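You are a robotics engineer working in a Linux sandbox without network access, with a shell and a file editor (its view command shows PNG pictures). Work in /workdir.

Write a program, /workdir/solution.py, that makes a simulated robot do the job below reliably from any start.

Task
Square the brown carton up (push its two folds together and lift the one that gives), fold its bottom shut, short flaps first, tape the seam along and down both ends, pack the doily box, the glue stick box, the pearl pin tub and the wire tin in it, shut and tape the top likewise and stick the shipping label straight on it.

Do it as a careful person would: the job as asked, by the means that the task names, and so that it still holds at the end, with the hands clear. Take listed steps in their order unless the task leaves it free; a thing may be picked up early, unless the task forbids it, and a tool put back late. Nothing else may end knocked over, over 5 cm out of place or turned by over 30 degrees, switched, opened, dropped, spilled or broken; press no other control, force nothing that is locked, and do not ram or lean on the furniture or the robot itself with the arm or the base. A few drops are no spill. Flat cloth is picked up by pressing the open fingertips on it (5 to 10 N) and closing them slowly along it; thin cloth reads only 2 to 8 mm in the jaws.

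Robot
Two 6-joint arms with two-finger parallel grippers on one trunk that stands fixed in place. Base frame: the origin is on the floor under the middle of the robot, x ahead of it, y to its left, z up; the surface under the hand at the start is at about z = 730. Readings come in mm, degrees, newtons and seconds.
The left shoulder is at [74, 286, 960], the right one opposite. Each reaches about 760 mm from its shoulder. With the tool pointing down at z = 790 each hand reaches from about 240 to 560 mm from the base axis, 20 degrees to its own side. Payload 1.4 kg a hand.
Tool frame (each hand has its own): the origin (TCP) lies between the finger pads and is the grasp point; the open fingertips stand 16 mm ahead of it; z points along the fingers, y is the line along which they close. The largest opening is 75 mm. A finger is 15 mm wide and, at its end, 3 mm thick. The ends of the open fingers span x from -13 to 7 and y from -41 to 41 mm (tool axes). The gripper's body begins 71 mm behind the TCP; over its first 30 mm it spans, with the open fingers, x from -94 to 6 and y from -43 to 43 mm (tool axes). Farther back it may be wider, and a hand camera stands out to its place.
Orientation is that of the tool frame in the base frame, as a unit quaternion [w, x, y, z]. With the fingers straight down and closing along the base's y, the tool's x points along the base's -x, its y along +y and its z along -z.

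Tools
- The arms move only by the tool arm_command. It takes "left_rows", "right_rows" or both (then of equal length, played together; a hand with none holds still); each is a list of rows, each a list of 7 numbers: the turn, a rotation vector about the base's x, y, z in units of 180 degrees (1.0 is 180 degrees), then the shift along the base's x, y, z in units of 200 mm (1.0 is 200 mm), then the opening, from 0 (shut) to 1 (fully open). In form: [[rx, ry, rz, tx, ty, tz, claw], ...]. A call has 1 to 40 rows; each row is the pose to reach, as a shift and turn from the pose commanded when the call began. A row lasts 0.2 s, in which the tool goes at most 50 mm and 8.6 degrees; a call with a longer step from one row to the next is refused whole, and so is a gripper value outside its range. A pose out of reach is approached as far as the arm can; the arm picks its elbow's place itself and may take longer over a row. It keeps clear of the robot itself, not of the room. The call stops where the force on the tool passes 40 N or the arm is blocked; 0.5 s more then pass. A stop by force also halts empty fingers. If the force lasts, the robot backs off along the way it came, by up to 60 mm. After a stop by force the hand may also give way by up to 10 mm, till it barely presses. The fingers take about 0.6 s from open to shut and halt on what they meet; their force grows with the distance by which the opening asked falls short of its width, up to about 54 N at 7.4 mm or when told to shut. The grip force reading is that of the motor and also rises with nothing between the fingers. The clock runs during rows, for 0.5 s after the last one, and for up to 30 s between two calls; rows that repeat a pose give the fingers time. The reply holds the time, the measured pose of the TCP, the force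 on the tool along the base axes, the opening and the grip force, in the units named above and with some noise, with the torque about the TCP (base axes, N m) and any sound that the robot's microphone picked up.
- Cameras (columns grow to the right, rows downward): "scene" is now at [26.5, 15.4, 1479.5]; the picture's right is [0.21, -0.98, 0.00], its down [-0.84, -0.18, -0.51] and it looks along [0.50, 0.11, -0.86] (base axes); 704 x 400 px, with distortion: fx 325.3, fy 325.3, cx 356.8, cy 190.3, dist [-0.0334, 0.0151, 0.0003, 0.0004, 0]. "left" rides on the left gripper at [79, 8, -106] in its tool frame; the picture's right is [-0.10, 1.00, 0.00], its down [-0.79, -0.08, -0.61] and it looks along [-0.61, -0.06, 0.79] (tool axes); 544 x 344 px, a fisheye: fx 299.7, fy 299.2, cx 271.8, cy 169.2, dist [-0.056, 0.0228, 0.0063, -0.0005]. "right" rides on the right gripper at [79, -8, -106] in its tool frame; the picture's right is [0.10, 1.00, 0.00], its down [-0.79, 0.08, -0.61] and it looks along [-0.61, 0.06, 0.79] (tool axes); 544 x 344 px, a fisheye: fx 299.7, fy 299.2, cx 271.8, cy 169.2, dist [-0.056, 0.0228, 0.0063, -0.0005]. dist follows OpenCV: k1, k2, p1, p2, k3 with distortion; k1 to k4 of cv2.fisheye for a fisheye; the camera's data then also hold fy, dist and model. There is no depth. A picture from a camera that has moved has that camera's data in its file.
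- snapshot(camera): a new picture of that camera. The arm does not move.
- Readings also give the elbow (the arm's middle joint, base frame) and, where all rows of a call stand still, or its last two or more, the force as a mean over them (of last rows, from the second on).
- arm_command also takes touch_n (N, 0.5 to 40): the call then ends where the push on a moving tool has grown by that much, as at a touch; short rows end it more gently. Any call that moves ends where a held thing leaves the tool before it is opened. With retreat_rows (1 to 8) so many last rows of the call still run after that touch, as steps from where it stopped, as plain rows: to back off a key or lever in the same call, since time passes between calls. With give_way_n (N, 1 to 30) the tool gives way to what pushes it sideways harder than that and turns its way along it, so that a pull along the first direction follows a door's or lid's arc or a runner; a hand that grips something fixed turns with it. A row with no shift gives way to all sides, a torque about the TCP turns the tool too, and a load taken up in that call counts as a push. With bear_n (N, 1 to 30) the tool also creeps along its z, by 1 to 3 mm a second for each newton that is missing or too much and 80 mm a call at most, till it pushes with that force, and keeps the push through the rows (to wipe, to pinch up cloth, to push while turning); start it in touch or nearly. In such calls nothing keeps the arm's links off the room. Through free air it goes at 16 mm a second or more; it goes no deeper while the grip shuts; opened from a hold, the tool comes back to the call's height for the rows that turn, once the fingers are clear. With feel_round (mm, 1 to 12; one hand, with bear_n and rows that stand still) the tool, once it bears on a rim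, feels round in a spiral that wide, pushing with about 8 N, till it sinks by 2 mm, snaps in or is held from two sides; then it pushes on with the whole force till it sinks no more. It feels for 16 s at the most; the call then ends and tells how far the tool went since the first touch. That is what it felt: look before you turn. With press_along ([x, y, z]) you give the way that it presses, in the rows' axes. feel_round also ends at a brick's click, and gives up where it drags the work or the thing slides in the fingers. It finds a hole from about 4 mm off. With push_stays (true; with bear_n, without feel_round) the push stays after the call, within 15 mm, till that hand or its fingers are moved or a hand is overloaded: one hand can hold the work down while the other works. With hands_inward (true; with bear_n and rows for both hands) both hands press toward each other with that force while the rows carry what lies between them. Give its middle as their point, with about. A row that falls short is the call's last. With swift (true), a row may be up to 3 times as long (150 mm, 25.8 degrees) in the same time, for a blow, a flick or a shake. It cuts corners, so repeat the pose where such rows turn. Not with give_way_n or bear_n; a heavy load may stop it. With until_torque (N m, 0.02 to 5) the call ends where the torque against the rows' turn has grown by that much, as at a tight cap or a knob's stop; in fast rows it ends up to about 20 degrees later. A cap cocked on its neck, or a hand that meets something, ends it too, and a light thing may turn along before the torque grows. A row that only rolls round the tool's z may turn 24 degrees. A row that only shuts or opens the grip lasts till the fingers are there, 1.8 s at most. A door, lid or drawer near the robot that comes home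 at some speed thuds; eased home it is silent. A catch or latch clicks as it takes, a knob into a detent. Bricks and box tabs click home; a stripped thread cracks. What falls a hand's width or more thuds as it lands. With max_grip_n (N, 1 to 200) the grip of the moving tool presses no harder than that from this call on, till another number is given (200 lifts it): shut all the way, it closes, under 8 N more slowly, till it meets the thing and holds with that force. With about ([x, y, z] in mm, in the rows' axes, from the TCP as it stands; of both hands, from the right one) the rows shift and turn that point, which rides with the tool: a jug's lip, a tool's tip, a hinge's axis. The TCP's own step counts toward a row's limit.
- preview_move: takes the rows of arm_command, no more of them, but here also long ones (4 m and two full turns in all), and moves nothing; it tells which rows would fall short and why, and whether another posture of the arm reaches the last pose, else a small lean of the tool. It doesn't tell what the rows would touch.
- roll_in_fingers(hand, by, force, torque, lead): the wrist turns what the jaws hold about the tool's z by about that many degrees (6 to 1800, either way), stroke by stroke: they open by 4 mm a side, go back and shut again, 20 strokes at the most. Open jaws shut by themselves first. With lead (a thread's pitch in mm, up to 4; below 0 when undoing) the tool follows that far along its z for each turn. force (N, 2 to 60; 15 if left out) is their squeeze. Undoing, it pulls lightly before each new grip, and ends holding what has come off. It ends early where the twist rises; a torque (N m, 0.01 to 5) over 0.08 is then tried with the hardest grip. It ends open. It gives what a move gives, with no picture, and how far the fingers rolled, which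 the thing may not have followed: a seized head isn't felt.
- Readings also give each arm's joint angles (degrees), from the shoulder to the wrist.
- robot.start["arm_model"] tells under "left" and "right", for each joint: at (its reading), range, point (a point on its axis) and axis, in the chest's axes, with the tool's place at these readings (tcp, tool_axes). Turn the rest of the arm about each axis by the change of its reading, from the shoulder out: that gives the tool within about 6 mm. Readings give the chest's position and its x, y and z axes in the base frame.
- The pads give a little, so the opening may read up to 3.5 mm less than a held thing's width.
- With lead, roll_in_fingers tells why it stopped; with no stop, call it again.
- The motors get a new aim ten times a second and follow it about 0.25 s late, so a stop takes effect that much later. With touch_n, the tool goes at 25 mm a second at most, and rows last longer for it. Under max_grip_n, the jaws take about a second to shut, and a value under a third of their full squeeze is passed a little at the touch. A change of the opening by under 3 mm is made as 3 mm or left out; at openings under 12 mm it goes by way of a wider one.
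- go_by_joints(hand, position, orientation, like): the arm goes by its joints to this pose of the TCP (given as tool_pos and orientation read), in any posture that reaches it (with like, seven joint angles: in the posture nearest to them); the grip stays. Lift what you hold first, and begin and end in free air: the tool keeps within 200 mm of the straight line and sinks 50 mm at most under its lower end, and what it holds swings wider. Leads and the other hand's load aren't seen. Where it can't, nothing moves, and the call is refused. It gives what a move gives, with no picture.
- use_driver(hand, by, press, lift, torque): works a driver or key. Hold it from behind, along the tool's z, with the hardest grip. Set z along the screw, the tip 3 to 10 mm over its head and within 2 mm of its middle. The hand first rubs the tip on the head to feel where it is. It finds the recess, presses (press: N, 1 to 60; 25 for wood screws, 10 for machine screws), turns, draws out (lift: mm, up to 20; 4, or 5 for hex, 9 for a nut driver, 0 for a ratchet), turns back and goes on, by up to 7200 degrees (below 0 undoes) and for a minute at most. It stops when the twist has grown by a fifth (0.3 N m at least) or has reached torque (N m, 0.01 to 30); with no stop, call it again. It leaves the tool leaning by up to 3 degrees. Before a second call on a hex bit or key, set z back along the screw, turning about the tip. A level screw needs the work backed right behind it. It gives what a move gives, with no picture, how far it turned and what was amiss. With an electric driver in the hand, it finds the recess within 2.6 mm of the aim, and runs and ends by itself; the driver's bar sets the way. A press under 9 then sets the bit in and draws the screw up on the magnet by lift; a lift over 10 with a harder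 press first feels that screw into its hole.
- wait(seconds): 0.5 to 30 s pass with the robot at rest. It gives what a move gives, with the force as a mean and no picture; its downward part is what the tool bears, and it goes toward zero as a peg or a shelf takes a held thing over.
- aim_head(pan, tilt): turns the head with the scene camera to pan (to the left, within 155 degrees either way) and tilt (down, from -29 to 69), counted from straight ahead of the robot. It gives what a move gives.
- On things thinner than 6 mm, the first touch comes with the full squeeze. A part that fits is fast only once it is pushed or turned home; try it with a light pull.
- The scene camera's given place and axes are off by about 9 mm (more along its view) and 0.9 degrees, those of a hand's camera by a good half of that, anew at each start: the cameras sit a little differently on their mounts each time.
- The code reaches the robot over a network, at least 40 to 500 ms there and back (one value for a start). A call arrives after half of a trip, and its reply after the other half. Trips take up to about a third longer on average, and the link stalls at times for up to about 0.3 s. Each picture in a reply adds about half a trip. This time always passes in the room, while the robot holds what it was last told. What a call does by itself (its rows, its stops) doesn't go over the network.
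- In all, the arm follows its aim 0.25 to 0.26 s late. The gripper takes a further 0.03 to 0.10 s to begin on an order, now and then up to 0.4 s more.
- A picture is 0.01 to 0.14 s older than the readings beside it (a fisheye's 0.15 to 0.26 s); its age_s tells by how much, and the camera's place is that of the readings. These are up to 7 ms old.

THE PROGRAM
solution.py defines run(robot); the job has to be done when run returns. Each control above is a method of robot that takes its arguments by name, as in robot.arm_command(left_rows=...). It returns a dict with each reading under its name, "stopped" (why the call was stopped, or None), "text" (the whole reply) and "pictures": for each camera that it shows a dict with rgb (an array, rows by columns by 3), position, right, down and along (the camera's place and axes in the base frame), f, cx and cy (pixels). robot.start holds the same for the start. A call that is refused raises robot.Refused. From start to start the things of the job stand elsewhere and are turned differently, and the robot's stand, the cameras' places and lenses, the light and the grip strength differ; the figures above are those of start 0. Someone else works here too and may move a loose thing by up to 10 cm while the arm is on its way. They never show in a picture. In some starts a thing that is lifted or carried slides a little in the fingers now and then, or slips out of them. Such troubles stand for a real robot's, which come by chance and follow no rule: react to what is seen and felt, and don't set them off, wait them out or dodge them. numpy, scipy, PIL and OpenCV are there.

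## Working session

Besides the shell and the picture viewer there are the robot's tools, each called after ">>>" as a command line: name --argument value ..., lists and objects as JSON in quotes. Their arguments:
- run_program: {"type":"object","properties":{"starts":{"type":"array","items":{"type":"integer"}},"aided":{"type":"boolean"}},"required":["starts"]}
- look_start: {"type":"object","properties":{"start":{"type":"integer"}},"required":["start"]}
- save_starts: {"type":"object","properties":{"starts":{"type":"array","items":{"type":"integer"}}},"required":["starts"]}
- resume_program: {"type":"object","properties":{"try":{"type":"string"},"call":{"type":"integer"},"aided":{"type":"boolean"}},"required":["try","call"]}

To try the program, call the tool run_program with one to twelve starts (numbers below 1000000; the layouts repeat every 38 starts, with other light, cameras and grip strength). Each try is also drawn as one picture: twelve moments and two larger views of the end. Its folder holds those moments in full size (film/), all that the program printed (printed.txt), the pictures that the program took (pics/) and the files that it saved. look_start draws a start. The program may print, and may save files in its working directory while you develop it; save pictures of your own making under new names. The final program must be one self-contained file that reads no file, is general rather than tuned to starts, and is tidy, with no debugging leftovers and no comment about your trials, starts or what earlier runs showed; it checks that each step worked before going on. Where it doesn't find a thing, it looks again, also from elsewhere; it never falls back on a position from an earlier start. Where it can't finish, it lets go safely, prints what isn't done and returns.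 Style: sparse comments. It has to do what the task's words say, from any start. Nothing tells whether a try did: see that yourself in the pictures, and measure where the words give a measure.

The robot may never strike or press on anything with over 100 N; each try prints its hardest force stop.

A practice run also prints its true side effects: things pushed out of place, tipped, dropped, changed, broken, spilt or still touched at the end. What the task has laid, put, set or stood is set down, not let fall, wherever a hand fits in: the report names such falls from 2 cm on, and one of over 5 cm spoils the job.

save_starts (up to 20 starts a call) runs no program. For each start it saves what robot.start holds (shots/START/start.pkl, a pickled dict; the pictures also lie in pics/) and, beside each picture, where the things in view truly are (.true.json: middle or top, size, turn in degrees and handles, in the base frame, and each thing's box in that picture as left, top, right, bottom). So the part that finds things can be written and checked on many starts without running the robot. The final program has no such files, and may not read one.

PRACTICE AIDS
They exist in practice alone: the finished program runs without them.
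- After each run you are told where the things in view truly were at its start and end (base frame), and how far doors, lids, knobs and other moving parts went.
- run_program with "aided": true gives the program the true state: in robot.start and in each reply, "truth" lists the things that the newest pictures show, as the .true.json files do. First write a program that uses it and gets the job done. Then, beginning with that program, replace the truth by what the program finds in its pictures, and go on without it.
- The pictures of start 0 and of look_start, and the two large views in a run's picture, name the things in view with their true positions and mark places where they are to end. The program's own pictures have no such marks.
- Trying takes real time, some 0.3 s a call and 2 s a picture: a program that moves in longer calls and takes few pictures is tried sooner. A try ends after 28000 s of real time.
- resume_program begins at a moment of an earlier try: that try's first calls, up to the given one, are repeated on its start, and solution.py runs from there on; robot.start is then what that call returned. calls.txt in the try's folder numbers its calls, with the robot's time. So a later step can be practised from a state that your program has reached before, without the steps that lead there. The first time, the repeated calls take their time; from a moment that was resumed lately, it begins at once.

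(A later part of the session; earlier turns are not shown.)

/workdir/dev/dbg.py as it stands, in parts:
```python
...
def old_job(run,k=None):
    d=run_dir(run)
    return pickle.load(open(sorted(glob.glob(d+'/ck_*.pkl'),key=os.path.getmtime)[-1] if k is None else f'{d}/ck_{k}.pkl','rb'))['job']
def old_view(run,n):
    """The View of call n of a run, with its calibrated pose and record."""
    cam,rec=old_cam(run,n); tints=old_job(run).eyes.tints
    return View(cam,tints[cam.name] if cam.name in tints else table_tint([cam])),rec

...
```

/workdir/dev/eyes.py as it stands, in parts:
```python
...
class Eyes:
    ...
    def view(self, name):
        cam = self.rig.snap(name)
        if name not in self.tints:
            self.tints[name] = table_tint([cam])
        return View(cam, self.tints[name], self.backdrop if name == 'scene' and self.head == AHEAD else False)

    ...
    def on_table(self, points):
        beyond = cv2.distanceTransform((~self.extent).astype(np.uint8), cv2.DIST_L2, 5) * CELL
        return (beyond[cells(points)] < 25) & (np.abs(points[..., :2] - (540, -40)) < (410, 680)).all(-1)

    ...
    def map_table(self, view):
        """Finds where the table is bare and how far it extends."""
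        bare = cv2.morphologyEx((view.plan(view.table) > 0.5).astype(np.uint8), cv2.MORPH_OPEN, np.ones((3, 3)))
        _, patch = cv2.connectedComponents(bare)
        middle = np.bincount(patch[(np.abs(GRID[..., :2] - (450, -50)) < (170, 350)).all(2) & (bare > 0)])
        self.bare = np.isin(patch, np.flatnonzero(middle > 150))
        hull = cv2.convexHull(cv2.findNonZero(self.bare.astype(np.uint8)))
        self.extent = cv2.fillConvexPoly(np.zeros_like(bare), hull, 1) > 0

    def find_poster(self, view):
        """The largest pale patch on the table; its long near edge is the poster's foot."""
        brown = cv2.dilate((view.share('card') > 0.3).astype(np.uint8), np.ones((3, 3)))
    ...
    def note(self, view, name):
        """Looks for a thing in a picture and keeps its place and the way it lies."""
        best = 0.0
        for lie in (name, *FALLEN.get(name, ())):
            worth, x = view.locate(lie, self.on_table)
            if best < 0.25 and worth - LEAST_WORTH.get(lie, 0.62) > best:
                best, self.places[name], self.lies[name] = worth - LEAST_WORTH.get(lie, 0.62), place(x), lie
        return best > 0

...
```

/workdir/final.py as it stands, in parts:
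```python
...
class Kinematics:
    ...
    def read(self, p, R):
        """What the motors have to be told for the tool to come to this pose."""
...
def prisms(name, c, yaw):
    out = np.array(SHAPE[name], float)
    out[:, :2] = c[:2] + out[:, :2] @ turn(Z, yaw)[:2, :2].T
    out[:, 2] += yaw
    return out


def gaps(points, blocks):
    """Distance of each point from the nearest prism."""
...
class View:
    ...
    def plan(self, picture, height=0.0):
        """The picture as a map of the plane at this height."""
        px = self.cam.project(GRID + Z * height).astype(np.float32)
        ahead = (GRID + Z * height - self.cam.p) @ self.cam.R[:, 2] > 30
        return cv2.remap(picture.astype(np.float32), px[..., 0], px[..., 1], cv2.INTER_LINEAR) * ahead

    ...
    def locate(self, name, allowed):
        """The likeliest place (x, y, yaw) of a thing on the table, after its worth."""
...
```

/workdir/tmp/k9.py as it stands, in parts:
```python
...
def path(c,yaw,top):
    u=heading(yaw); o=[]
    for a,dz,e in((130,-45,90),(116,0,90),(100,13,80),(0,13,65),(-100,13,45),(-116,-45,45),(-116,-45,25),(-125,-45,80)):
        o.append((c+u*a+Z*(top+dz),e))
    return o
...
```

View /workdir/tmp/a.png

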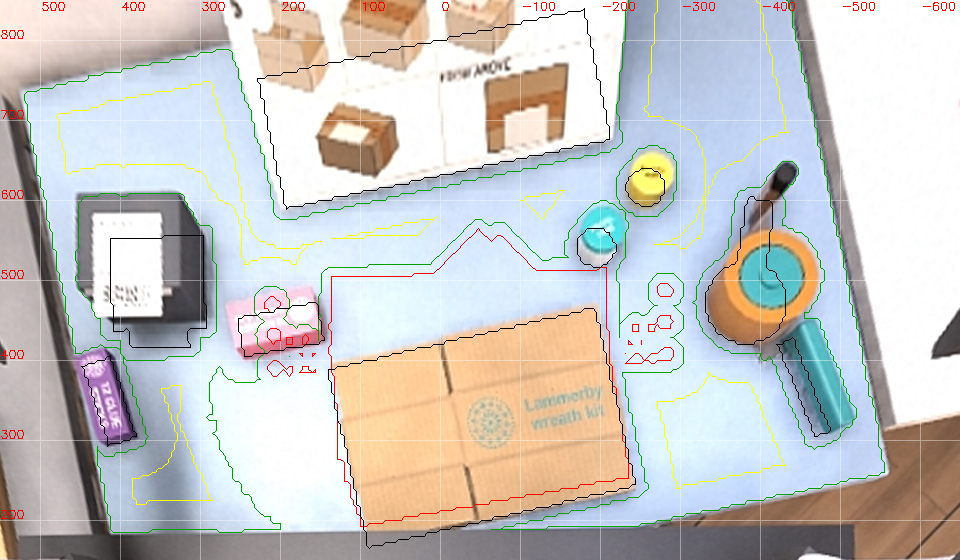

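```bash
cd /workdir/dev; python3 - <<'E'
p='eyes.py'; s=open(p).read()
s=s.replace('''        self.extent = cv2.fillConvexPoly(np.zeros_like(bare), hull, 1) > 0
''','''        self.extent = cv2.fillConvexPoly(np.zeros_like(bare), hull, 1) > 0
        glare = self.extent & (view.plan(view.light >= 245) > 0.5)
        self.bare = cv2.morphologyEx((self.bare | glare).astype(np.uint8), cv2.MORPH_CLOSE, np.ones((3, 3))) > 0
''')
open(p,'w').write(s)
E
grep "locate pearl pin tub worth 0.[0-6]" ../runs/11[1-7]_start*/log.txt | sed 's/..\/runs\///' | cut -c1-130 | awk 'NR%2==1' | head -20
```

```text
111_start19/log.txt:@163 locate pearl pin tub worth 0.53 [ 484.4 -396.2    0. ] err [ -76.6 -246.2] 0.0 0.0s
111_start19/log.txt:@166 locate pearl pin tub worth 0.58 [ 222.7 1293.6    0. ] err [-338.3 1443.6] 0.0 0.0s
111_start19/log.txt:@189 locate pearl pin tub worth 0.52 [ 478.7 -398.6    0. ] err [ -82.3 -248.6] 0.0 0.0s
111_start19/log.txt:@192 locate pearl pin tub worth 0.56 [ 221.5 1292.8    0. ] err [-339.5 1442.8] 0.0 0.0s
111_start20/log.txt:@164 locate pearl pin tub worth 0.59 [ 565.5 -208.2    0. ] err [1.5 2.8] 0.0 0.0s
111_start20/log.txt:@167 locate pearl pin tub worth 0.62 [ 217.5 1287.4    0. ] err [-346.5 1498.4] 0.0 0.0s
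111_start20/log.txt:@172 locate pearl pin tub worth 0.58 [ 566.1 -210.3    0. ] err [2.1 0.7] 0.0 0.0s
111_start20/log.txt:@190 locate pearl pin tub worth 0.56 [ 564.2 -207.3    0. ] err [0.2 3.7] 0.0 0.0s
111_start20/log.txt:@193 locate pearl pin tub worth 0.62 [ 217.7 1286.3    0. ] err [-346.3 1497.3] 0.0 0.0s
116_start31/log.txt:@152 locate pearl pin tub worth 0.53 [ 479.3 -410.6    0. ] err [-100.7 -255.6] 0.0 0.0s
116_start31/log.txt:@156 locate pearl pin tub worth 0.54 [ 479.3 -404.8    0. ] err [-100.7 -249.8] 0.0 0.0s
116_start31/log.txt:@164 locate pearl pin tub worth 0.53 [ 479.2 -411.     0. ] err [-100.8 -256. ] 0.0 0.0s
116_start31/log.txt:@168 locate pearl pin tub worth 0.56 [ 481.3 -408.     0. ] err [ -98.7 -253. ] 0.0 0.0s
117_start32/log.txt:@190 locate pearl pin tub worth 0.49 [ 492.4 -329.     0. ] err [ -45.6 -132. ] 0.0 0.0s
117_start32/log.txt:@194 locate pearl pin tub worth 0.52 [ 485.9 -326.2    0. ] err [ -52.1 -129.2] 0.0 0.0s
117_start34/log.txt:@190 locate pearl pin tub worth 0.57 [ 542.5 -225.7    0. ] err [3.5 2.3] 0.0 0.0s
117_start34/log.txt:@211 locate pearl pin tub worth 0.59 [ 542.6 -225.3    0. ] err [3.6 2.7] 0.0 0.0s
117_start34/log.txt:@214 locate pearl pin tub worth 0.51 [ 448.1 -369.8    0. ] err [ -90.9 -141.8] 0.0 0.0s
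```

```bash
cd /workdir/dev; python3 - <<'E'
p='eyes.py'; s=open(p).read()
old='''        best = 0.0
        for lie in (name, *FALLEN.get(name, ())):
            worth, x = view.locate(lie, self.on_table)
'''
new='''        def allowed(points):  # the gun's hub looks like the tub's lid
            on_gun = name == TUB and GUN in self.places and gaps(points, prisms(self.lies[GUN], *self.places[GUN])) < -10
            return self.on_table(points) & np.logical_not(on_gun)

        best = 0.0
        for lie in (name, *FALLEN.get(name, ())):
            worth, x = view.locate(lie, allowed)
'''
assert old in s
open(p,'w').write(s.replace(old,new))
E
cat > /tmp/t.py <<'E'
import sys; sys.path.insert(0,'/workdir/dev')
from dbg import *
for run,n in (('116_31',152),('117_36',68)):
    v,rec=old_view(run,n); e=old_job(run,4 if n>100 else 1).eyes; e.map_table(v)
    print(e.note(v,TUB),e.places[TUB],e.note(v,LABEL), e.bare.sum()/e.extent.sum())
import glob
print([ (d[-14:]) for d in sorted(glob.glob('/workdir/runs/11[1567]_*')) if os.path.exists(d+'/ck_1.pkl') and POSTER not in pickle.load(open(d+'/ck_1.pkl','rb'))['job'].eyes.places])
E
python3 /tmp/t.py; python3 -c "print([(n,n%38) for n in (36,1003,1014,1025,1036,1047,1058,1069,1080,1091,1102,1113)])"
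```

```text
False (array([ 582.3, -157.6,  730. ]), 0.0) True 0.6242555223280476
True (array([ 541.4, -194.6,  730. ]), 0.0) True 0.7082999398918053
[]
[(36, 36), (1003, 15), (1014, 26), (1025, 37), (1036, 10), (1047, 21), (1058, 32), (1069, 5), (1080, 16), (1091, 27), (1102, 0), (1113, 11)]
```

>>> run_program --starts '[36,1003,1014,1025,1036,1047,1058,1069,1080,1091]' --aided true

```text
start 36: the program ran to its end; ended at 993 s after 577 calls; force stops 0; side effects: none; picture: runs/118_start36/film.png
truly, at the start (base frame, mm): brown carton middle [304.0, 9.0, 732.0], turned -79.0 degrees; doily box middle [443.0, 191.0, 746.0], turned 102.0 degrees; brown carton inside top [265.0, 1.0, 803.0], turned -79.0 degrees; glue stick box middle [357.0, 405.0, 741.0], turned -164.0 degrees; pearl pin tub middle [540.0, -205.0, 747.0], turned -62.0 degrees; wire tin middle [612.0, -267.0, 743.0], turned -94.0 degrees; shipping label middle [479.0, 343.0, 805.0], turned -90.0 degrees; teal tape gun middle [436.0, -415.0, 759.0], turned 21.0 degrees; brown carton left top flap middle [374.0, 53.0, 738.0], turned to 0.0 degrees (shut 90.0, open 0.0); brown carton left wall middle [298.0, 39.0, 738.0], turned to 2.0 degrees (shut 90.0, open 0.0); label feeder middle [505.0, 343.0, 767.0], turned -90.0 degrees; brown carton front top flap middle [383.0, 25.0, 732.0], turned to 0.0 degrees (shut 90.0, open 0.0); brown carton left bottom flap middle [222.0, 24.0, 738.0], turned to 0.0 degrees (shut 90.0, open 0.0); brown carton front bottom flap middle [224.0, -7.0, 732.0], turned to 0.0 degrees (shut 90.0, open 0.0); brown carton right bottom flap middle [260.0, -173.0, 734.0], turned to -0.0 degrees (shut 90.0, open 0.0); brown carton right wall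 middle [336.0, -158.0, 734.0], turned to 2.0 degrees (shut 90.0, open 0.0)
truly, at the end (base frame, mm): brown carton middle [477.0, -17.0, 777.0], turned -52.0 degrees; shipping label middle [406.0, -75.0, 825.0], turned -140.0 degrees; doily ruffle middle [214.0, 574.0, 769.0], turned 31.0 degrees; ribbon bow middle [320.0, 595.0, 762.0], turned 101.0 degrees; doily ruffle middle [132.0, 558.0, 769.0], turned -16.0 degrees; teal tape gun middle [437.0, -414.0, 759.0], turned 21.0 degrees; label feeder middle [505.0, 343.0, 767.0], turned -90.0 degrees; pick board middle [206.0, 617.0, 743.0], turned -79.0 degrees; doily ruffle middle [198.0, 659.0, 769.0], turned -110.0 degrees; doily ruffle middle [280.0, 675.0, 769.0], turned -63.0 degrees; brown carton back wall middle [369.0, -111.0, 777.0], turned to 92.7 degrees (shut 90.0, open 0.0); brown carton back top flap middle [397.0, -89.0, 823.0], turned to 90.1 degrees (shut 90.0, open 0.0); brown carton right top flap middle [463.0, -117.0, 819.0], turned to 89.9 degrees (shut 90.0, open 0.0); brown carton right wall middle [486.0, -144.0, 777.0], turned to 87.3 degrees (shut 90.0, open 0.0)
truly, parts that move: brown carton left top flap turns from 90 (shut) to 0 (open) degrees: 0 at the start, -4.9 to 98.3 on the way, 89.8 at the end; brown carton left wall turns from 90 (shut) to 0 (open) degrees: 2 at the start, 2 to 135 on the way, 87.3 at the end; brown carton front top flap turns from 90 (shut) to 0 (open) degrees: 0 at the start, -1.3 to 90.3 on the way, 90.2 at the end; brown carton left bottom flap turns from 90 (shut) to 0 (open) degrees: 0 at the start, -4.9 to 99.1 on the way, 89.7 at the end; brown carton front bottom flap turns from 90 (shut) to 0 (open) degrees: 0 at the start, -0.3 to 90.4 on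 the way, 90 at the end; brown carton right bottom flap turns from 90 (shut) to 0 (open) degrees: -0 at the start, -0 to 158.8 on the way, 89.7 at the end; brown carton right wall turns from 90 (shut) to 0 (open) degrees: 2 at the start, 2 to 90.8 on the way, 87.3 at the end; brown carton back top flap turns from 90 (shut) to 0 (open) degrees: 0 at the start, -0.5 to 90.3 on the way, 90.1 at the end
@279 taped [1.0, 1.0, 1.0] 0.3s
  #316 stow:176<pack:235 {'touch_n': 8} L [381.6  -9.5 765.2] F[-1.5  0.9  2.7] o39.2   {'the left forearm leant on something, up to 5 N': ''}
  #317 stow:180<pack:235 {'max_grip_n': 200} L [382.5 -10.2 764.8] F[-0.2 -0.5  0.8] o48.3   {'the left forearm leant on something, up to 7 N': ''}
  #318 stow:182<pack:235  L [359.8 -31.2 950.3] F[-1.9  2.6 -1.5] o48.3   {'the left forearm leant on something, up to 7 N': ''}
@495 taped [1.0, 1.0, 1.0] 0.3s
  ~ label 0.0 1.0255655586334256
  #540 take_gun:94<return_gun:248  R [ 462.5 -474.2  831.5] F[-0.1  0.   0.3] o0.0  stopped in row 5 (right hand): the held thing left the tool; the commanded pose is now the measured one 
!! #540 Upset stopped in row 5 (right hand): the held thing left the tool; the commanded pose is now the measured one take_gun:94<return_gun:248
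== done call 577 t993 c[477, -17, 777] y-52 t90 bbf=90 btf=90 fbf=90 ftf=90 lbf=90 ltf=90 lw=87 rbf=90 rtf=90 | doily -18,-7,23 y6 t0 | glue -13,51,18 y6 t0 | pearl 6,-1,56 y53 t0 | wire -53,-6,52 y60 t0 | shipping -1,-20,95 y-88 t0

start 1003: the program ran to its end; ended at 1185 s after 661 calls; force stops 0; side effects: none; picture: runs/118_start1003/film.png
truly, at the start (base frame, mm): brown carton middle [344.0, -55.0, 732.0], turned -79.0 degrees; doily box middle [384.0, 159.0, 746.0], turned -24.0 degrees; brown carton inside top [305.0, -62.0, 803.0], turned -79.0 degrees; glue stick box middle [213.0, 169.0, 741.0], turned -135.0 degrees; pearl pin tub middle [554.0, -174.0, 747.0], turned -58.0 degrees; wire tin middle [647.0, -262.0, 743.0], turned 137.0 degrees; shipping label middle [553.0, 342.0, 805.0], turned -74.0 degrees; doily ruffle middle [214.0, 574.0, 769.0], turned 31.0 degrees; ribbon bow middle [320.0, 595.0, 762.0], turned 101.0 degrees; doily ruffle middle [132.0, 558.0, 769.0], turned -16.0 degrees; doily ruffle middle [198.0, 659.0, 769.0], turned -110.0 degrees; doily ruffle middle [280.0, 675.0, 769.0], turned -63.0 degrees; pick board middle [206.0, 617.0, 743.0], turned -79.0 degrees; doily ruffle middle [115.0, 643.0, 769.0], turned -157.0 degrees; teal tape gun middle [436.0, -399.0, 759.0], turned 25.0 degrees; brown carton right bottom flap middle [299.0, -236.0, 734.0], turned to -0.0 degrees (shut 90.0, open 0.0)
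truly, at the end (base frame, mm): brown carton middle [480.0, -10.0, 777.0], turned -51.0 degrees; shipping label middle [408.0, -70.0, 826.0], turned -139.0 degrees; doily ruffle middle [214.0, 574.0, 769.0], turned 31.0 degrees; ribbon bow middle [320.0, 595.0, 762.0], turned 101.0 degrees; doily ruffle middle [132.0, 558.0, 769.0], turned -16.0 degrees; teal tape gun middle [438.0, -399.0, 759.0], turned 25.0 degrees; doily ruffle middle [198.0, 659.0, 769.0], turned -110.0 degrees; pick board middle [206.0, 617.0, 743.0], turned -79.0 degrees; doily ruffle middle [280.0, 675.0, 769.0], turned -63.0 degrees; label feeder middle [578.0, 349.0, 767.0], turned -74.0 degrees; brown carton back wall middle [373.0, -106.0, 777.0], turned to 92.7 degrees (shut 90.0, open 0.0); brown carton back top flap middle [401.0, -83.0, 823.0], turned to 90.2 degrees (shut 90.0, open 0.0); brown carton right top flap middle [467.0, -110.0, 819.0], turned to 89.9 degrees (shut 90.0, open 0.0); brown carton right wall middle [491.0, -137.0, 777.0], turned to 87.3 degrees (shut 90.0, open 0.0)
truly, parts that move: brown carton right bottom flap turns from 90 (shut) to 0 (open) degrees: -0 at the start, -0 to 159.8 on the way, 89.7 at the end; brown carton back bottom flap turns from 90 (shut) to 0 (open) degrees: 0 at the start, -1.3 to 90.3 on the way, 90 at the end; brown carton left wall turns from 90 (shut) to 0 (open) degrees: 2 at the start, 2 to 135 on the way, 87.3 at the end; brown carton left top flap turns from 90 (shut) to 0 (open) degrees: 0 at the start, -5.5 to 96.6 on the way, 89.9 at the end; brown carton left bottom flap turns from 90 (shut) to 0 (open) degrees: 0 at the start, -5.1 to 96.9 on the way, 89.7 at the end; brown carton front top flap turns from 90 (shut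) to 0 (open) degrees: 0 at the start, -2.4 to 90.3 on the way, 90.2 at the end; brown carton front bottom flap turns from 90 (shut) to 0 (open) degrees: 0 at the start, -0.1 to 90.4 on the way, 90 at the end; brown carton back wall turns from 90 (shut) to 0 (open) degrees: 178 at the start, 45 to 178 on the way, 92.7 at the end
@278 taped [1.0, 1.0, 1.0] 0.2s
  #473 tape:209<tape_seam:190  R [ 596.1 -216.2 1099.6] F[-1.4  0.4 -0.3] o0.0  stopped in row 18 (right hand): the held thing left the tool; the commanded pose is now the measured one 
!! #473 Upset stopped in row 18 (right hand): the held thing left the tool; the commanded pose is now the measured one tape:209<tape_seam:190
@609 taped [1.0, 1.0, 1.0] 0.3s
  ~ label 0.0 0.988342566943675
== done call 661 t1185 c[480, -10, 777] y-51 t90 bbf=90 btf=90 fbf=90 ftf=90 lbf=90 ltf=90 lw=87 rbf=90 rtf=90 | doily -23,-8,23 y6 t0 | glue -4,50,18 y6 t0 | pearl 5,-2,56 y25 t0 | wire -59,-11,52 y67 t0 | shipping -2,-22,96 y-88 t0

start 1014: the program ran to its end; ended at 1094 s after 547 calls; force stops 0; side effects: none; picture: runs/118_start1014/film.png
truly, at the start (base frame, mm): brown carton middle [389.0, 5.0, 732.0], turned -64.0 degrees; doily box middle [395.0, 240.0, 746.0], turned -17.0 degrees; brown carton inside top [353.0, -13.0, 803.0], turned -64.0 degrees; glue stick box middle [474.0, 403.0, 741.0], turned -164.0 degrees; pearl pin tub middle [652.0, -204.0, 747.0], turned 102.0 degrees; wire tin middle [779.0, -335.0, 743.0], turned 157.0 degrees; shipping label middle [593.0, 317.0, 805.0], turned -88.0 degrees; brown carton left top flap middle [445.0, 66.0, 738.0], turned to 0.0 degrees (shut 90.0, open 0.0); brown carton left wall middle [375.0, 32.0, 738.0], turned to 2.0 degrees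 (shut 90.0, open 0.0); brown carton front top flap middle [462.0, 40.0, 732.0], turned to 0.0 degrees (shut 90.0, open 0.0); brown carton left bottom flap middle [306.0, -2.0, 738.0], turned to 0.0 degrees (shut 90.0, open 0.0); brown carton front bottom flap middle [316.0, -31.0, 732.0], turned to 0.0 degrees (shut 90.0, open 0.0); teal tape gun middle [513.0, -411.0, 759.0], turned 22.0 degrees; label feeder middle [619.0, 318.0, 767.0], turned -88.0 degrees; brown carton back top flap middle [523.0, -85.0, 741.0], turned to 0.0 degrees (shut 90.0, open 0.0); brown carton back wall middle [450.0, -121.0, 741.0], turned to 178.0 degrees (shut 90.0, open 0.0)
truly, at the end (base frame, mm): brown carton middle [479.0, -10.0, 777.0], turned -52.0 degrees; shipping label middle [406.0, -66.0, 826.0], turned -139.0 degrees; doily ruffle middle [285.0, 574.0, 769.0], turned 31.0 degrees; doily ruffle middle [202.0, 558.0, 769.0], turned -16.0 degrees; ribbon bow middle [390.0, 595.0, 762.0], turned 101.0 degrees; doily ruffle middle [268.0, 659.0, 769.0], turned -110.0 degrees; doily ruffle middle [186.0, 643.0, 769.0], turned -157.0 degrees; pick board middle [277.0, 617.0, 743.0], turned -79.0 degrees; doily ruffle middle [351.0, 675.0, 769.0], turned -63.0 degrees; teal tape gun middle [511.0, -410.0, 759.0], turned 24.0 degrees; brown carton back wall middle [370.0, -104.0, 777.0], turned to 92.7 degrees (shut 90.0, open 0.0); brown carton back top flap middle [398.0, -82.0, 823.0], turned to 90.1 degrees (shut 90.0, open 0.0); brown carton right top flap middle [464.0, -110.0, 818.0], turned to 91.3 degrees (shut 90.0, open 0.0); label feeder middle [620.0, 318.0, 767.0], turned -89.0 degrees; brown carton right wall middle [487.0, -137.0, 777.0], turned to 87.3 degrees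 (shut 90.0, open 0.0)
truly, parts that move: brown carton left top flap turns from 90 (shut) to 0 (open) degrees: 0 at the start, -5 to 97.2 on the way, 89.8 at the end; brown carton left wall turns from 90 (shut) to 0 (open) degrees: 2 at the start, 2 to 135 on the way, 87.3 at the end; brown carton front top flap turns from 90 (shut) to 0 (open) degrees: 0 at the start, -1.3 to 90.4 on the way, 90.2 at the end; brown carton left bottom flap turns from 90 (shut) to 0 (open) degrees: 0 at the start, -4.7 to 97.2 on the way, 89.7 at the end; brown carton front bottom flap turns from 90 (shut) to 0 (open) degrees: 0 at the start, -0.2 to 90.5 on the way, 90 at the end; brown carton back top flap turns from 90 (shut) to 0 (open) degrees: 0 at the start, -1.3 to 90.4 on the way, 90.1 at the end; brown carton back wall turns from 90 (shut) to 0 (open) degrees: 178 at the start, 45 to 178 on the way, 92.7 at the end; brown carton right bottom flap turns from 90 (shut) to 0 (open) degrees: -0 at the start, -0 to 161.9 on the way, 89.7 at the end
!! #154 Upset the pearl pin tub has moved confirm:129<take:55
@266 taped [1.0, 1.0, 1.0] 0.3s
@493 taped [1.0, 1.0, 1.0] 0.3s
  ~ label 3.2704880237579346 0.9944598337950139
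== done call 547 t1093 c[479, -10, 777] y-52 t90 bbf=90 btf=90 fbf=90 ftf=90 lbf=90 ltf=90 lw=87 rbf=90 rtf=91 | doily -19,-6,23 y8 t0 | glue -20,49,18 y7 t0 | pearl 5,0,56 y48 t0 | wire -55,-9,52 y17 t0 | shipping -4,-20,96 y-87 t0

start 1025: the program ran to its end; ended at 980 s after 531 calls; force stops 0; side effects: none; picture: runs/118_start1025/film.png
truly, at the start (base frame, mm): brown carton middle [374.0, -62.0, 732.0], turned -79.0 degrees; doily box middle [461.0, 132.0, 746.0], turned -39.0 degrees; brown carton inside top [335.0, -69.0, 803.0], turned -79.0 degrees; glue stick box middle [486.0, 372.0, 741.0], turned 38.0 degrees; pearl pin tub middle [612.0, -283.0, 747.0], turned -78.0 degrees; wire tin middle [753.0, -391.0, 743.0], turned -34.0 degrees; shipping label middle [549.0, 273.0, 805.0], turned -90.0 degrees; brown carton left wall middle [369.0, -32.0, 738.0], turned to 2.0 degrees (shut 90.0, open 0.0); brown carton right bottom flap middle [331.0, -243.0, 734.0], turned to -0.0 degrees (shut 90.0, open 0.0); brown carton left bottom flap middle [293.0, -47.0, 738.0], turned to 0.0 degrees (shut 90.0, open 0.0); brown carton back bottom flap middle [321.0, -215.0, 741.0], turned to 0.0 degrees (shut 90.0, open 0.0); teal tape gun middle [507.0, -485.0, 759.0], turned 21.0 degrees; brown carton left top flap middle [445.0, -17.0, 738.0], turned to 0.0 degrees (shut 90.0, open 0.0); brown carton front bottom flap middle [294.0, -77.0, 732.0], turned to 0.0 degrees (shut 90.0, open 0.0); brown carton front top flap middle [454.0, -46.0, 732.0], turned to 0.0 degrees (shut 90.0, open 0.0); brown carton back wall middle [401.0, -199.0, 741.0], turned to 178.0 degrees (shut 90.0, open 0.0)
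truly, at the end (base frame, mm): brown carton middle [477.0, -11.0, 777.0], turned -51.0 degrees; shipping label middle [406.0, -67.0, 825.0], turned -140.0 degrees; doily ruffle middle [285.0, 504.0, 769.0], turned 31.0 degrees; doily ruffle middle [202.0, 488.0, 769.0], turned -16.0 degrees; ribbon bow middle [390.0, 524.0, 762.0], turned 101.0 degrees; doily ruffle middle [268.0, 588.0, 769.0], turned -110.0 degrees; doily ruffle middle [186.0, 572.0, 769.0], turned -157.0 degrees; pick board middle [277.0, 546.0, 743.0], turned -79.0 degrees; doily ruffle middle [351.0, 604.0, 769.0], turned -63.0 degrees; teal tape gun middle [500.0, -486.0, 759.0], turned 20.0 degrees; label feeder middle [575.0, 273.0, 767.0], turned -90.0 degrees; brown carton back wall middle [369.0, -106.0, 777.0], turned to 92.7 degrees (shut 90.0, open 0.0); brown carton back top flap middle [397.0, -84.0, 823.0], turned to 90.1 degrees (shut 90.0, open 0.0); brown carton right top flap middle [464.0, -111.0, 819.0], turned to 89.9 degrees (shut 90.0, open 0.0); brown carton right wall middle [487.0, -138.0, 777.0], turned to 87.3 degrees (shut 90.0, open 0.0)
truly, parts that move: brown carton left wall turns from 90 (shut) to 0 (open) degrees: 2 at the start, 2 to 135 on the way, 87.3 at the end; brown carton right bottom flap turns from 90 (shut) to 0 (open) degrees: -0 at the start, -0 to 159.6 on the way, 89.7 at the end; brown carton left bottom flap turns from 90 (shut) to 0 (open) degrees: 0 at the start, -5.2 to 98.2 on the way, 89.7 at the end; brown carton back bottom flap turns from 90 (shut) to 0 (open) degrees: 0 at the start, -1.4 to 90.3 on the way, 90 at the end; brown carton left top flap turns from 90 (shut) to 0 (open) degrees: 0 at the start, -5.5 to 95.6 on the way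, 89.8 at the end; brown carton front bottom flap turns from 90 (shut) to 0 (open) degrees: 0 at the start, -1.5 to 90.4 on the way, 90 at the end; brown carton front top flap turns from 90 (shut) to 0 (open) degrees: 0 at the start, -1.3 to 90.3 on the way, 90.2 at the end; brown carton back wall turns from 90 (shut) to 0 (open) degrees: 178 at the start, 45 to 178 on the way, 92.7 at the end
@268 taped [1.0, 1.0, 1.0] 0.2s
  #306 stow:176<pack:235 {'touch_n': 8} L [382.2   7.8 766.8] F[-1.6  1.4  3.6] o39.4   {'the left forearm leant on something, up to 8 N': ''}
  #307 stow:180<pack:235 {'max_grip_n': 200} L [383.4   6.7 766. ] F[-2.6  1.4  4.1] o48.0   {'the left forearm leant on something, up to 7 N': ''}
  #308 stow:182<pack:235  L [361.1 -12.  950.8] F[-3.2  2.9 -2.6] o48.4   {'the left forearm leant on something, up to 7 N': ''}
@481 taped [1.0, 1.0, 1.0] 0.3s
  ~ label 0.0 1.0066943674976916
== done call 531 t980 c[477, -11, 777] y-51 t90 bbf=90 btf=90 fbf=90 ftf=90 lbf=90 ltf=90 lw=87 rbf=90 rtf=90 | doily -19,-7,23 y5 t0 | glue -13,53,18 y6 t0 | pearl 4,-0,56 y46 t0 | wire -54,-4,52 y85 t0 | shipping -5,-19,95 y-89 t0

start 1036: the program ran to its end; ended at 166 s after 158 calls; force stops 0; side effects: none; picture: runs/118_start1036/film.png
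truly, at the start (base frame, mm): brown carton middle [352.0, -16.0, 732.0], turned -63.0 degrees; doily box middle [326.0, 185.0, 746.0], turned 142.0 degrees; brown carton inside top [317.0, -34.0, 803.0], turned -63.0 degrees; glue stick box middle [262.0, 298.0, 741.0], turned -101.0 degrees; pearl pin tub middle [581.0, -236.0, 747.0], turned 35.0 degrees; wire tin middle [682.0, -313.0, 743.0], turned -10.0 degrees; shipping label middle [494.0, 233.0, 805.0], turned -94.0 degrees; brown carton left wall middle [339.0, 10.0, 738.0], turned to 2.0 degrees (shut 90.0, open 0.0); brown carton left top flap middle [408.0, 46.0, 738.0], turned to 0.0 degrees (shut 90.0, open 0.0); brown carton left bottom flap middle [270.0, -25.0, 738.0], turned to 0.0 degrees (shut 90.0, open 0.0); brown carton front top flap middle [425.0, 21.0, 732.0], turned to 0.0 degrees (shut 90.0, open 0.0); brown carton front bottom flap middle [280.0, -54.0, 732.0], turned to 0.0 degrees (shut 90.0, open 0.0); label feeder middle [520.0, 232.0, 767.0], turned -94.0 degrees; brown carton back wall middle [416.0, -141.0, 741.0], turned to 178.0 degrees (shut 90.0, open 0.0); brown carton back top flap middle [489.0, -104.0, 741.0], turned to 0.0 degrees (shut 90.0, open 0.0); brown carton back bottom flap middle [344.0, -178.0, 741.0], turned to 0.0 degrees (shut 90.0, open 0.0)
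truly, at the end (base frame, mm): brown carton middle [352.0, -16.0, 732.0], turned -63.0 degrees; doily box middle [326.0, 185.0, 746.0], turned 142.0 degrees; brown carton inside top [317.0, -34.0, 803.0], turned -63.0 degrees; glue stick box middle [262.0, 298.0, 741.0], turned -101.0 degrees; pearl pin tub middle [581.0, -236.0, 747.0], turned 35.0 degrees; wire tin middle [682.0, -313.0, 743.0], turned -10.0 degrees; shipping label middle [494.0, 233.0, 805.0], turned -94.0 degrees; doily ruffle middle [249.0, 539.0, 769.0], turned 31.0 degrees; doily ruffle middle [167.0, 523.0, 769.0], turned -16.0 degrees; ribbon bow middle [355.0, 559.0, 762.0], turned 101.0 degrees; doily ruffle middle [233.0, 623.0, 769.0], turned -110.0 degrees; pick board middle [241.0, 581.0, 743.0], turned -79.0 degrees; doily ruffle middle [316.0, 639.0, 769.0], turned -63.0 degrees; teal tape gun middle [485.0, -448.0, 759.0], turned 21.0 degrees; brown carton right bottom flap middle [361.0, -203.0, 734.0], turned to -0.0 degrees (shut 90.0, open 0.0); brown carton back bottom flap middle [344.0, -178.0, 741.0], turned to 0.0 degrees (shut 90.0, open 0.0)
truly, parts that move: brown carton left wall turns from 90 (shut) to 0 (open) degrees: 2 at the start, 2 to 2 on the way, 2 at the end; brown carton left top flap turns from 90 (shut) to 0 (open) degrees: 0 at the start, 0 to 0 on the way, 0 at the end; brown carton left bottom flap turns from 90 (shut) to 0 (open) degrees: 0 at the start, 0 to 0 on the way, 0 at the end; brown carton front top flap turns from 90 (shut) to 0 (open) degrees: 0 at the start, 0 to 0 on the way, 0 at the end; brown carton front bottom flap turns from 90 (shut) to 0 (open) degrees: 0 at the start, 0 to 0 on the way, 0 at the end; brown carton back wall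 turns from 90 (shut) to 0 (open) degrees: 178 at the start, 178 to 178 on the way, 178 at the end; brown carton back top flap turns from 90 (shut) to 0 (open) degrees: 0 at the start, 0 to 0 on the way, 0 at the end; brown carton back bottom flap turns from 90 (shut) to 0 (open) degrees: 0 at the start, 0 to 0 on the way, 0 at the end
!! #158 Stuck the doily box can't be found find:116<survey:101
STUCK in 0 finding the things c[352, -16, 732] y-63 t0 lw=2

start 1047: the program ran to its end; ended at 1174 s after 616 calls; force stops 0; side effects: none; picture: runs/118_start1047/film.png
truly, at the start (base frame, mm): brown carton middle [339.0, -26.0, 732.0], turned -79.0 degrees; doily box middle [356.0, 159.0, 746.0], turned -53.0 degrees; brown carton inside top [300.0, -34.0, 803.0], turned -79.0 degrees; glue stick box middle [365.0, 272.0, 741.0], turned -28.0 degrees; pearl pin tub middle [614.0, -276.0, 747.0], turned -138.0 degrees; wire tin middle [708.0, -323.0, 743.0], turned -36.0 degrees; shipping label middle [514.0, 308.0, 805.0], turned -90.0 degrees; brown carton left wall middle [333.0, 3.0, 738.0], turned to 2.0 degrees (shut 90.0, open 0.0); brown carton left top flap middle [409.0, 18.0, 738.0], turned to 0.0 degrees (shut 90.0, open 0.0); brown carton left bottom flap middle [257.0, -12.0, 738.0], turned to 0.0 degrees (shut 90.0, open 0.0); brown carton front top flap middle [419.0, -11.0, 732.0], turned to 0.0 degrees (shut 90.0, open 0.0); brown carton front bottom flap middle [259.0, -42.0, 732.0], turned to 0.0 degrees (shut 90.0, open 0.0); teal tape gun middle [471.0, -450.0, 759.0], turned 21.0 degrees; label feeder middle [540.0, 308.0, 767.0], turned -90.0 degrees; brown carton back wall middle [366.0, -164.0, 741.0],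 turned to 178.0 degrees (shut 90.0, open 0.0); brown carton back top flap middle [446.0, -148.0, 741.0], turned to 0.0 degrees (shut 90.0, open 0.0)
truly, at the end (base frame, mm): brown carton middle [471.0, -9.0, 777.0], turned -53.0 degrees; shipping label middle [395.0, -61.0, 825.0], turned -139.0 degrees; doily ruffle middle [249.0, 539.0, 769.0], turned 31.0 degrees; doily ruffle middle [167.0, 523.0, 769.0], turned -16.0 degrees; ribbon bow middle [355.0, 559.0, 762.0], turned 101.0 degrees; doily ruffle middle [233.0, 623.0, 769.0], turned -110.0 degrees; pick board middle [241.0, 581.0, 743.0], turned -79.0 degrees; doily ruffle middle [316.0, 639.0, 769.0], turned -63.0 degrees; doily ruffle middle [151.0, 607.0, 769.0], turned -157.0 degrees; teal tape gun middle [469.0, -449.0, 759.0], turned 21.0 degrees; label feeder middle [540.0, 308.0, 767.0], turned -90.0 degrees; brown carton back wall middle [360.0, -100.0, 777.0], turned to 92.7 degrees (shut 90.0, open 0.0); brown carton back top flap middle [388.0, -79.0, 823.0], turned to 90.1 degrees (shut 90.0, open 0.0); brown carton right top flap middle [454.0, -109.0, 819.0], turned to 89.9 degrees (shut 90.0, open 0.0); brown carton right wall middle [476.0, -136.0, 777.0], turned to 87.3 degrees (shut 90.0, open 0.0); brown carton left wall middle [354.0, 27.0, 777.0], turned to 87.3 degrees (shut 90.0, open 0.0)
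truly, parts that move: brown carton left wall turns from 90 (shut) to 0 (open) degrees: 2 at the start, 2 to 135 on the way, 87.3 at the end; brown carton left top flap turns from 90 (shut) to 0 (open) degrees: 0 at the start, -5.3 to 97.2 on the way, 89.8 at the end; brown carton left bottom flap turns from 90 (shut) to 0 (open) degrees: 0 at the start, -5.4 to 97.8 on the way, 89.7 at the end; brown carton front top flap turns from 90 (shut) to 0 (open) degrees: 0 at the start, -1.4 to 90.4 on the way, 90.2 at the end; brown carton front bottom flap turns from 90 (shut) to 0 (open) degrees: 0 at the start, -0.1 to 90.5 on the way, 90 at the end; brown carton back wall turns from 90 (shut) to 0 (open) degrees: 178 at the start, 45 to 178 on the way, 92.7 at the end; brown carton back top flap turns from 90 (shut) to 0 (open) degrees: 0 at the start, -1.2 to 90.3 on the way, 90.1 at the end; brown carton right bottom flap turns from 90 (shut) to 0 (open) degrees: -0 at the start, -0 to 158.9 on the way, 89.7 at the end
!! #113 Upset the doily box can't be moved out of the way make_way:99<square:127
@331 taped [1.0, 1.0, 1.0] 0.3s
!! #360 Upset the glue stick box has moved confirm:129<take:55
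@564 taped [1.0, 1.0, 1.0] 0.2s
  ~ label 3.0774552822113037 1.0014427516158817
== done call 616 t1174 c[471, -9, 777] y-53 t90 bbf=90 btf=90 fbf=90 ftf=90 lbf=90 ltf=90 lw=87 rbf=90 rtf=90 | doily -18,-2,23 y10 t0 | glue -18,57,18 y10 t0 | pearl 5,4,56 y-26 t0 | wire -51,-5,52 y-69 t0 | shipping -8,-20,95 y-86 t0

start 1058: the program ran to its end; ended at 1247 s after 732 calls; force stops 0; side effects: none; picture: runs/118_start1058/film.png
truly, at the start (base frame, mm): brown carton middle [306.0, 61.0, 732.0], turned -82.0 degrees; doily box middle [437.0, 261.0, 746.0], turned 166.0 degrees; brown carton inside top [267.0, 56.0, 803.0], turned -82.0 degrees; glue stick box middle [296.0, 402.0, 741.0], turned -3.0 degrees; pearl pin tub middle [534.0, -91.0, 747.0], turned -68.0 degrees; wire tin middle [616.0, -209.0, 743.0], turned -31.0 degrees; shipping label middle [527.0, 411.0, 805.0], turned -93.0 degrees; teal tape gun middle [440.0, -343.0, 759.0], turned 15.0 degrees; brown carton left wall middle [302.0, 91.0, 738.0], turned to 2.0 degrees (shut 90.0, open 0.0); brown carton left bottom flap middle [225.0, 80.0, 738.0], turned to 0.0 degrees (shut 90.0, open 0.0); brown carton left top flap middle [379.0, 102.0, 738.0], turned to 0.0 degrees (shut 90.0, open 0.0); brown carton front bottom flap middle [226.0, 50.0, 732.0], turned to 0.0 degrees (shut 90.0, open 0.0); brown carton front top flap middle [387.0, 73.0, 732.0], turned to 0.0 degrees (shut 90.0, open 0.0); brown carton right bottom flap middle [254.0, -118.0, 734.0], turned to -0.0 degrees (shut 90.0, open 0.0); brown carton back wall middle [326.0, -77.0, 741.0], turned to 178.0 degrees (shut 90.0, open 0.0); brown carton right wall middle [330.0, -107.0, 734.0], turned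 to 2.0 degrees (shut 90.0, open 0.0)
truly, at the end (base frame, mm): brown carton middle [476.0, -11.0, 777.0], turned -51.0 degrees; brown carton inside top [420.0, -56.0, 738.0], turned -51.0 degrees; shipping label middle [406.0, -68.0, 826.0], turned -141.0 degrees; doily ruffle middle [214.0, 645.0, 769.0], turned 31.0 degrees; teal tape gun middle [443.0, -344.0, 759.0], turned 16.0 degrees; ribbon bow middle [320.0, 665.0, 762.0], turned 101.0 degrees; label feeder middle [553.0, 410.0, 767.0], turned -93.0 degrees; pick board middle [206.0, 687.0, 743.0], turned -79.0 degrees; doily ruffle middle [198.0, 729.0, 769.0], turned -110.0 degrees; brown carton back wall middle [368.0, -106.0, 777.0], turned to 92.7 degrees (shut 90.0, open 0.0); brown carton back top flap middle [395.0, -83.0, 823.0], turned to 90.1 degrees (shut 90.0, open 0.0); brown carton right top flap middle [462.0, -111.0, 819.0], turned to 89.9 degrees (shut 90.0, open 0.0); brown carton right wall middle [485.0, -138.0, 777.0], turned to 87.3 degrees (shut 90.0, open 0.0)
truly, parts that move: brown carton left wall turns from 90 (shut) to 0 (open) degrees: 2 at the start, 2 to 135 on the way, 87.3 at the end; brown carton left bottom flap turns from 90 (shut) to 0 (open) degrees: 0 at the start, -5.2 to 97.7 on the way, 89.7 at the end; brown carton left top flap turns from 90 (shut) to 0 (open) degrees: 0 at the start, -5.8 to 98.4 on the way, 89.8 at the end; brown carton front bottom flap turns from 90 (shut) to 0 (open) degrees: 0 at the start, -0.1 to 90.4 on the way, 90 at the end; brown carton front top flap turns from 90 (shut) to 0 (open) degrees: 0 at the start, -1.3 to 90.3 on the way, 90.2 at the end; brown carton right bottom flap turns from 90 (shut) to 0 (open) degrees: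 -0 at the start, -0 to 158.7 on the way, 89.7 at the end; brown carton back wall turns from 90 (shut) to 0 (open) degrees: 178 at the start, 45 to 178 on the way, 92.7 at the end; brown carton right wall turns from 90 (shut) to 0 (open) degrees: 2 at the start, 2 to 90.3 on the way, 87.3 at the end
@280 taped [0.28, 1.0, 1.0] 0.2s
!! #280 Upset the tape doesn't run along the whole seam and down both ends tape_seam:194<attempt:15
@372 taped [1.0, 1.0, 1.0] 0.3s
  #420 stow:176<pack:235 {'touch_n': 8} L [381.6  32.  768. ] F[-2.2  1.7  3.7] o39.2   {'the left forearm leant on something, up to 6 N': ''}
  #421 stow:180<pack:235 {'max_grip_n': 200} L [384.1  29.6 766.6] F[-1.9  0.7  2. ] o48.2   {'the left forearm leant on something, up to 6 N': ''}
  #564 tape:179<tape_seam:190  R [ 616.  -206.5 1058.4] F[ 0.6 -0.3  0.8] o0.0  stopped in row 25 (right hand): the held thing left the tool; the commanded pose is now the measured one 
!! #564 Upset stopped in row 25 (right hand): the held thing left the tool; the commanded pose is now the measured one tape:179<tape_seam:190
@676 taped [1.0, 1.0, 1.0] 0.2s
  ~ label 0.0 1.0087719298245614
== done call 732 t1247 c[476, -11, 777] y-51 t90 bbf=90 btf=90 fbf=90 ftf=90 lbf=90 ltf=90 lw=87 rbf=90 rtf=90 | doily -23,-9,23 y5 t0 | glue -18,49,18 y5 t0 | pearl 2,5,56 y51 t0 | wire -56,-3,52 y87 t0 | shipping -3,-19,96 y-90 t0

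start 1069: the program ran to its end; ended at 1178 s after 583 calls; force stops 0; side effects: none; picture: runs/118_start1069/film.png
truly, at the start (base frame, mm): brown carton middle [319.0, -80.0, 732.0], turned -51.0 degrees; doily box middle [430.0, 112.0, 746.0], turned -31.0 degrees; brown carton inside top [289.0, -105.0, 803.0], turned -51.0 degrees; glue stick box middle [284.0, 119.0, 741.0], turned -145.0 degrees; pearl pin tub middle [593.0, -295.0, 747.0], turned -167.0 degrees; wire tin middle [653.0, -371.0, 743.0], turned -29.0 degrees; shipping label middle [567.0, 284.0, 805.0], turned -113.0 degrees; ribbon bow middle [320.0, 524.0, 762.0], turned 101.0 degrees; doily ruffle middle [214.0, 504.0, 769.0], turned 31.0 degrees; doily ruffle middle [280.0, 604.0, 769.0], turned -63.0 degrees; doily ruffle middle [198.0, 588.0, 769.0], turned -110.0 degrees; pick board middle [206.0, 546.0, 743.0], turned -79.0 degrees; teal tape gun middle [436.0, -485.0, 759.0], turned 21.0 degrees; doily ruffle middle [132.0, 488.0, 769.0], turned -16.0 degrees; doily ruffle middle [115.0, 572.0, 769.0], turned -157.0 degrees; label feeder middle [591.0, 274.0, 767.0], turned -113.0 degrees
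truly, at the end (base frame, mm): brown carton middle [480.0, -5.0, 777.0], turned -48.0 degrees; shipping label middle [412.0, -65.0, 825.0], turned -135.0 degrees; doily ruffle middle [214.0, 504.0, 769.0], turned 31.0 degrees; ribbon bow middle [320.0, 524.0, 762.0], turned 101.0 degrees; doily ruffle middle [132.0, 488.0, 769.0], turned -16.0 degrees; doily ruffle middle [280.0, 604.0, 769.0], turned -63.0 degrees; doily ruffle middle [198.0, 588.0, 769.0], turned -110.0 degrees; pick board middle [206.0, 546.0, 743.0], turned -79.0 degrees; teal tape gun middle [436.0, -485.0, 759.0], turned 22.0 degrees; brown carton back wall middle [377.0, -105.0, 777.0], turned to 92.7 degrees (shut 90.0, open 0.0); label feeder middle [591.0, 274.0, 767.0], turned -113.0 degrees; brown carton back top flap middle [403.0, -81.0, 823.0], turned to 90.2 degrees (shut 90.0, open 0.0); brown carton right top flap middle [471.0, -105.0, 819.0], turned to 90.0 degrees (shut 90.0, open 0.0); brown carton right wall middle [496.0, -131.0, 777.0], turned to 87.3 degrees (shut 90.0, open 0.0)
truly, parts that move: brown carton right bottom flap turns from 90 (shut) to 0 (open) degrees: -0 at the start, -0 to 166.1 on the way, 89.7 at the end; brown carton back bottom flap turns from 90 (shut) to 0 (open) degrees: 0 at the start, -1.4 to 90.3 on the way, 90 at the end; brown carton left top flap turns from 90 (shut) to 0 (open) degrees: 0 at the start, -4.9 to 96.2 on the way, 89.9 at the end; brown carton front top flap turns from 90 (shut) to 0 (open) degrees: 0 at the start, -4.6 to 90.3 on the way, 90.2 at the end; brown carton left wall turns from 90 (shut) to 0 (open) degrees: 2 at the start, 2 to 135 on the way, 87.3 at the end; brown carton left bottom flap turns from 90 (shut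) to 0 (open) degrees: 0 at the start, -4.8 to 96.8 on the way, 89.7 at the end; brown carton front bottom flap turns from 90 (shut) to 0 (open) degrees: 0 at the start, 0 to 90.4 on the way, 90 at the end; brown carton back top flap turns from 90 (shut) to 0 (open) degrees: 0 at the start, -2 to 90.3 on the way, 90.2 at the end
!! #239 Upset the tape gun has moved confirm:129<take_gun:81
@304 taped [1.0, 1.0, 1.0] 0.3s
  #341 stow:176<pack:235 {'touch_n': 8} L [380.9  29.1 765.9] F[-0.2 -0.2  2.2] o39.2   {'the left forearm leant on something, up to 5 N': ''}
  #342 stow:180<pack:235 {'max_grip_n': 200} L [382.2  28.  764.8] F[-1.  -0.1  3.1] o48.5   {'the left forearm leant on something, up to 7 N': ''}
  #343 stow:182<pack:235  L [358.5   4.7 948.4] F[ 0.8 -0.2 -1.2] o48.5   {'the left forearm leant on something, up to 7 N': ''}
@529 taped [1.0, 1.0, 1.0] 0.2s
  ~ label 1.6846843957901 1.0109072022160666
== done call 583 t1177 c[480, -5, 777] y-48 t90 bbf=90 btf=90 fbf=90 ftf=90 lbf=90 ltf=90 lw=87 rbf=90 rtf=90 | doily -19,-7,23 y6 t0 | glue -9,50,18 y4 t0 | pearl 3,1,56 y-56 t0 | wire -57,-4,52 y-31 t0 | shipping -4,-19,95 y-87 t0

start 1080: the program ran to its end; ended at 1004 s after 549 calls; force stops 0; side effects: none; picture: runs/118_start1080/film.png
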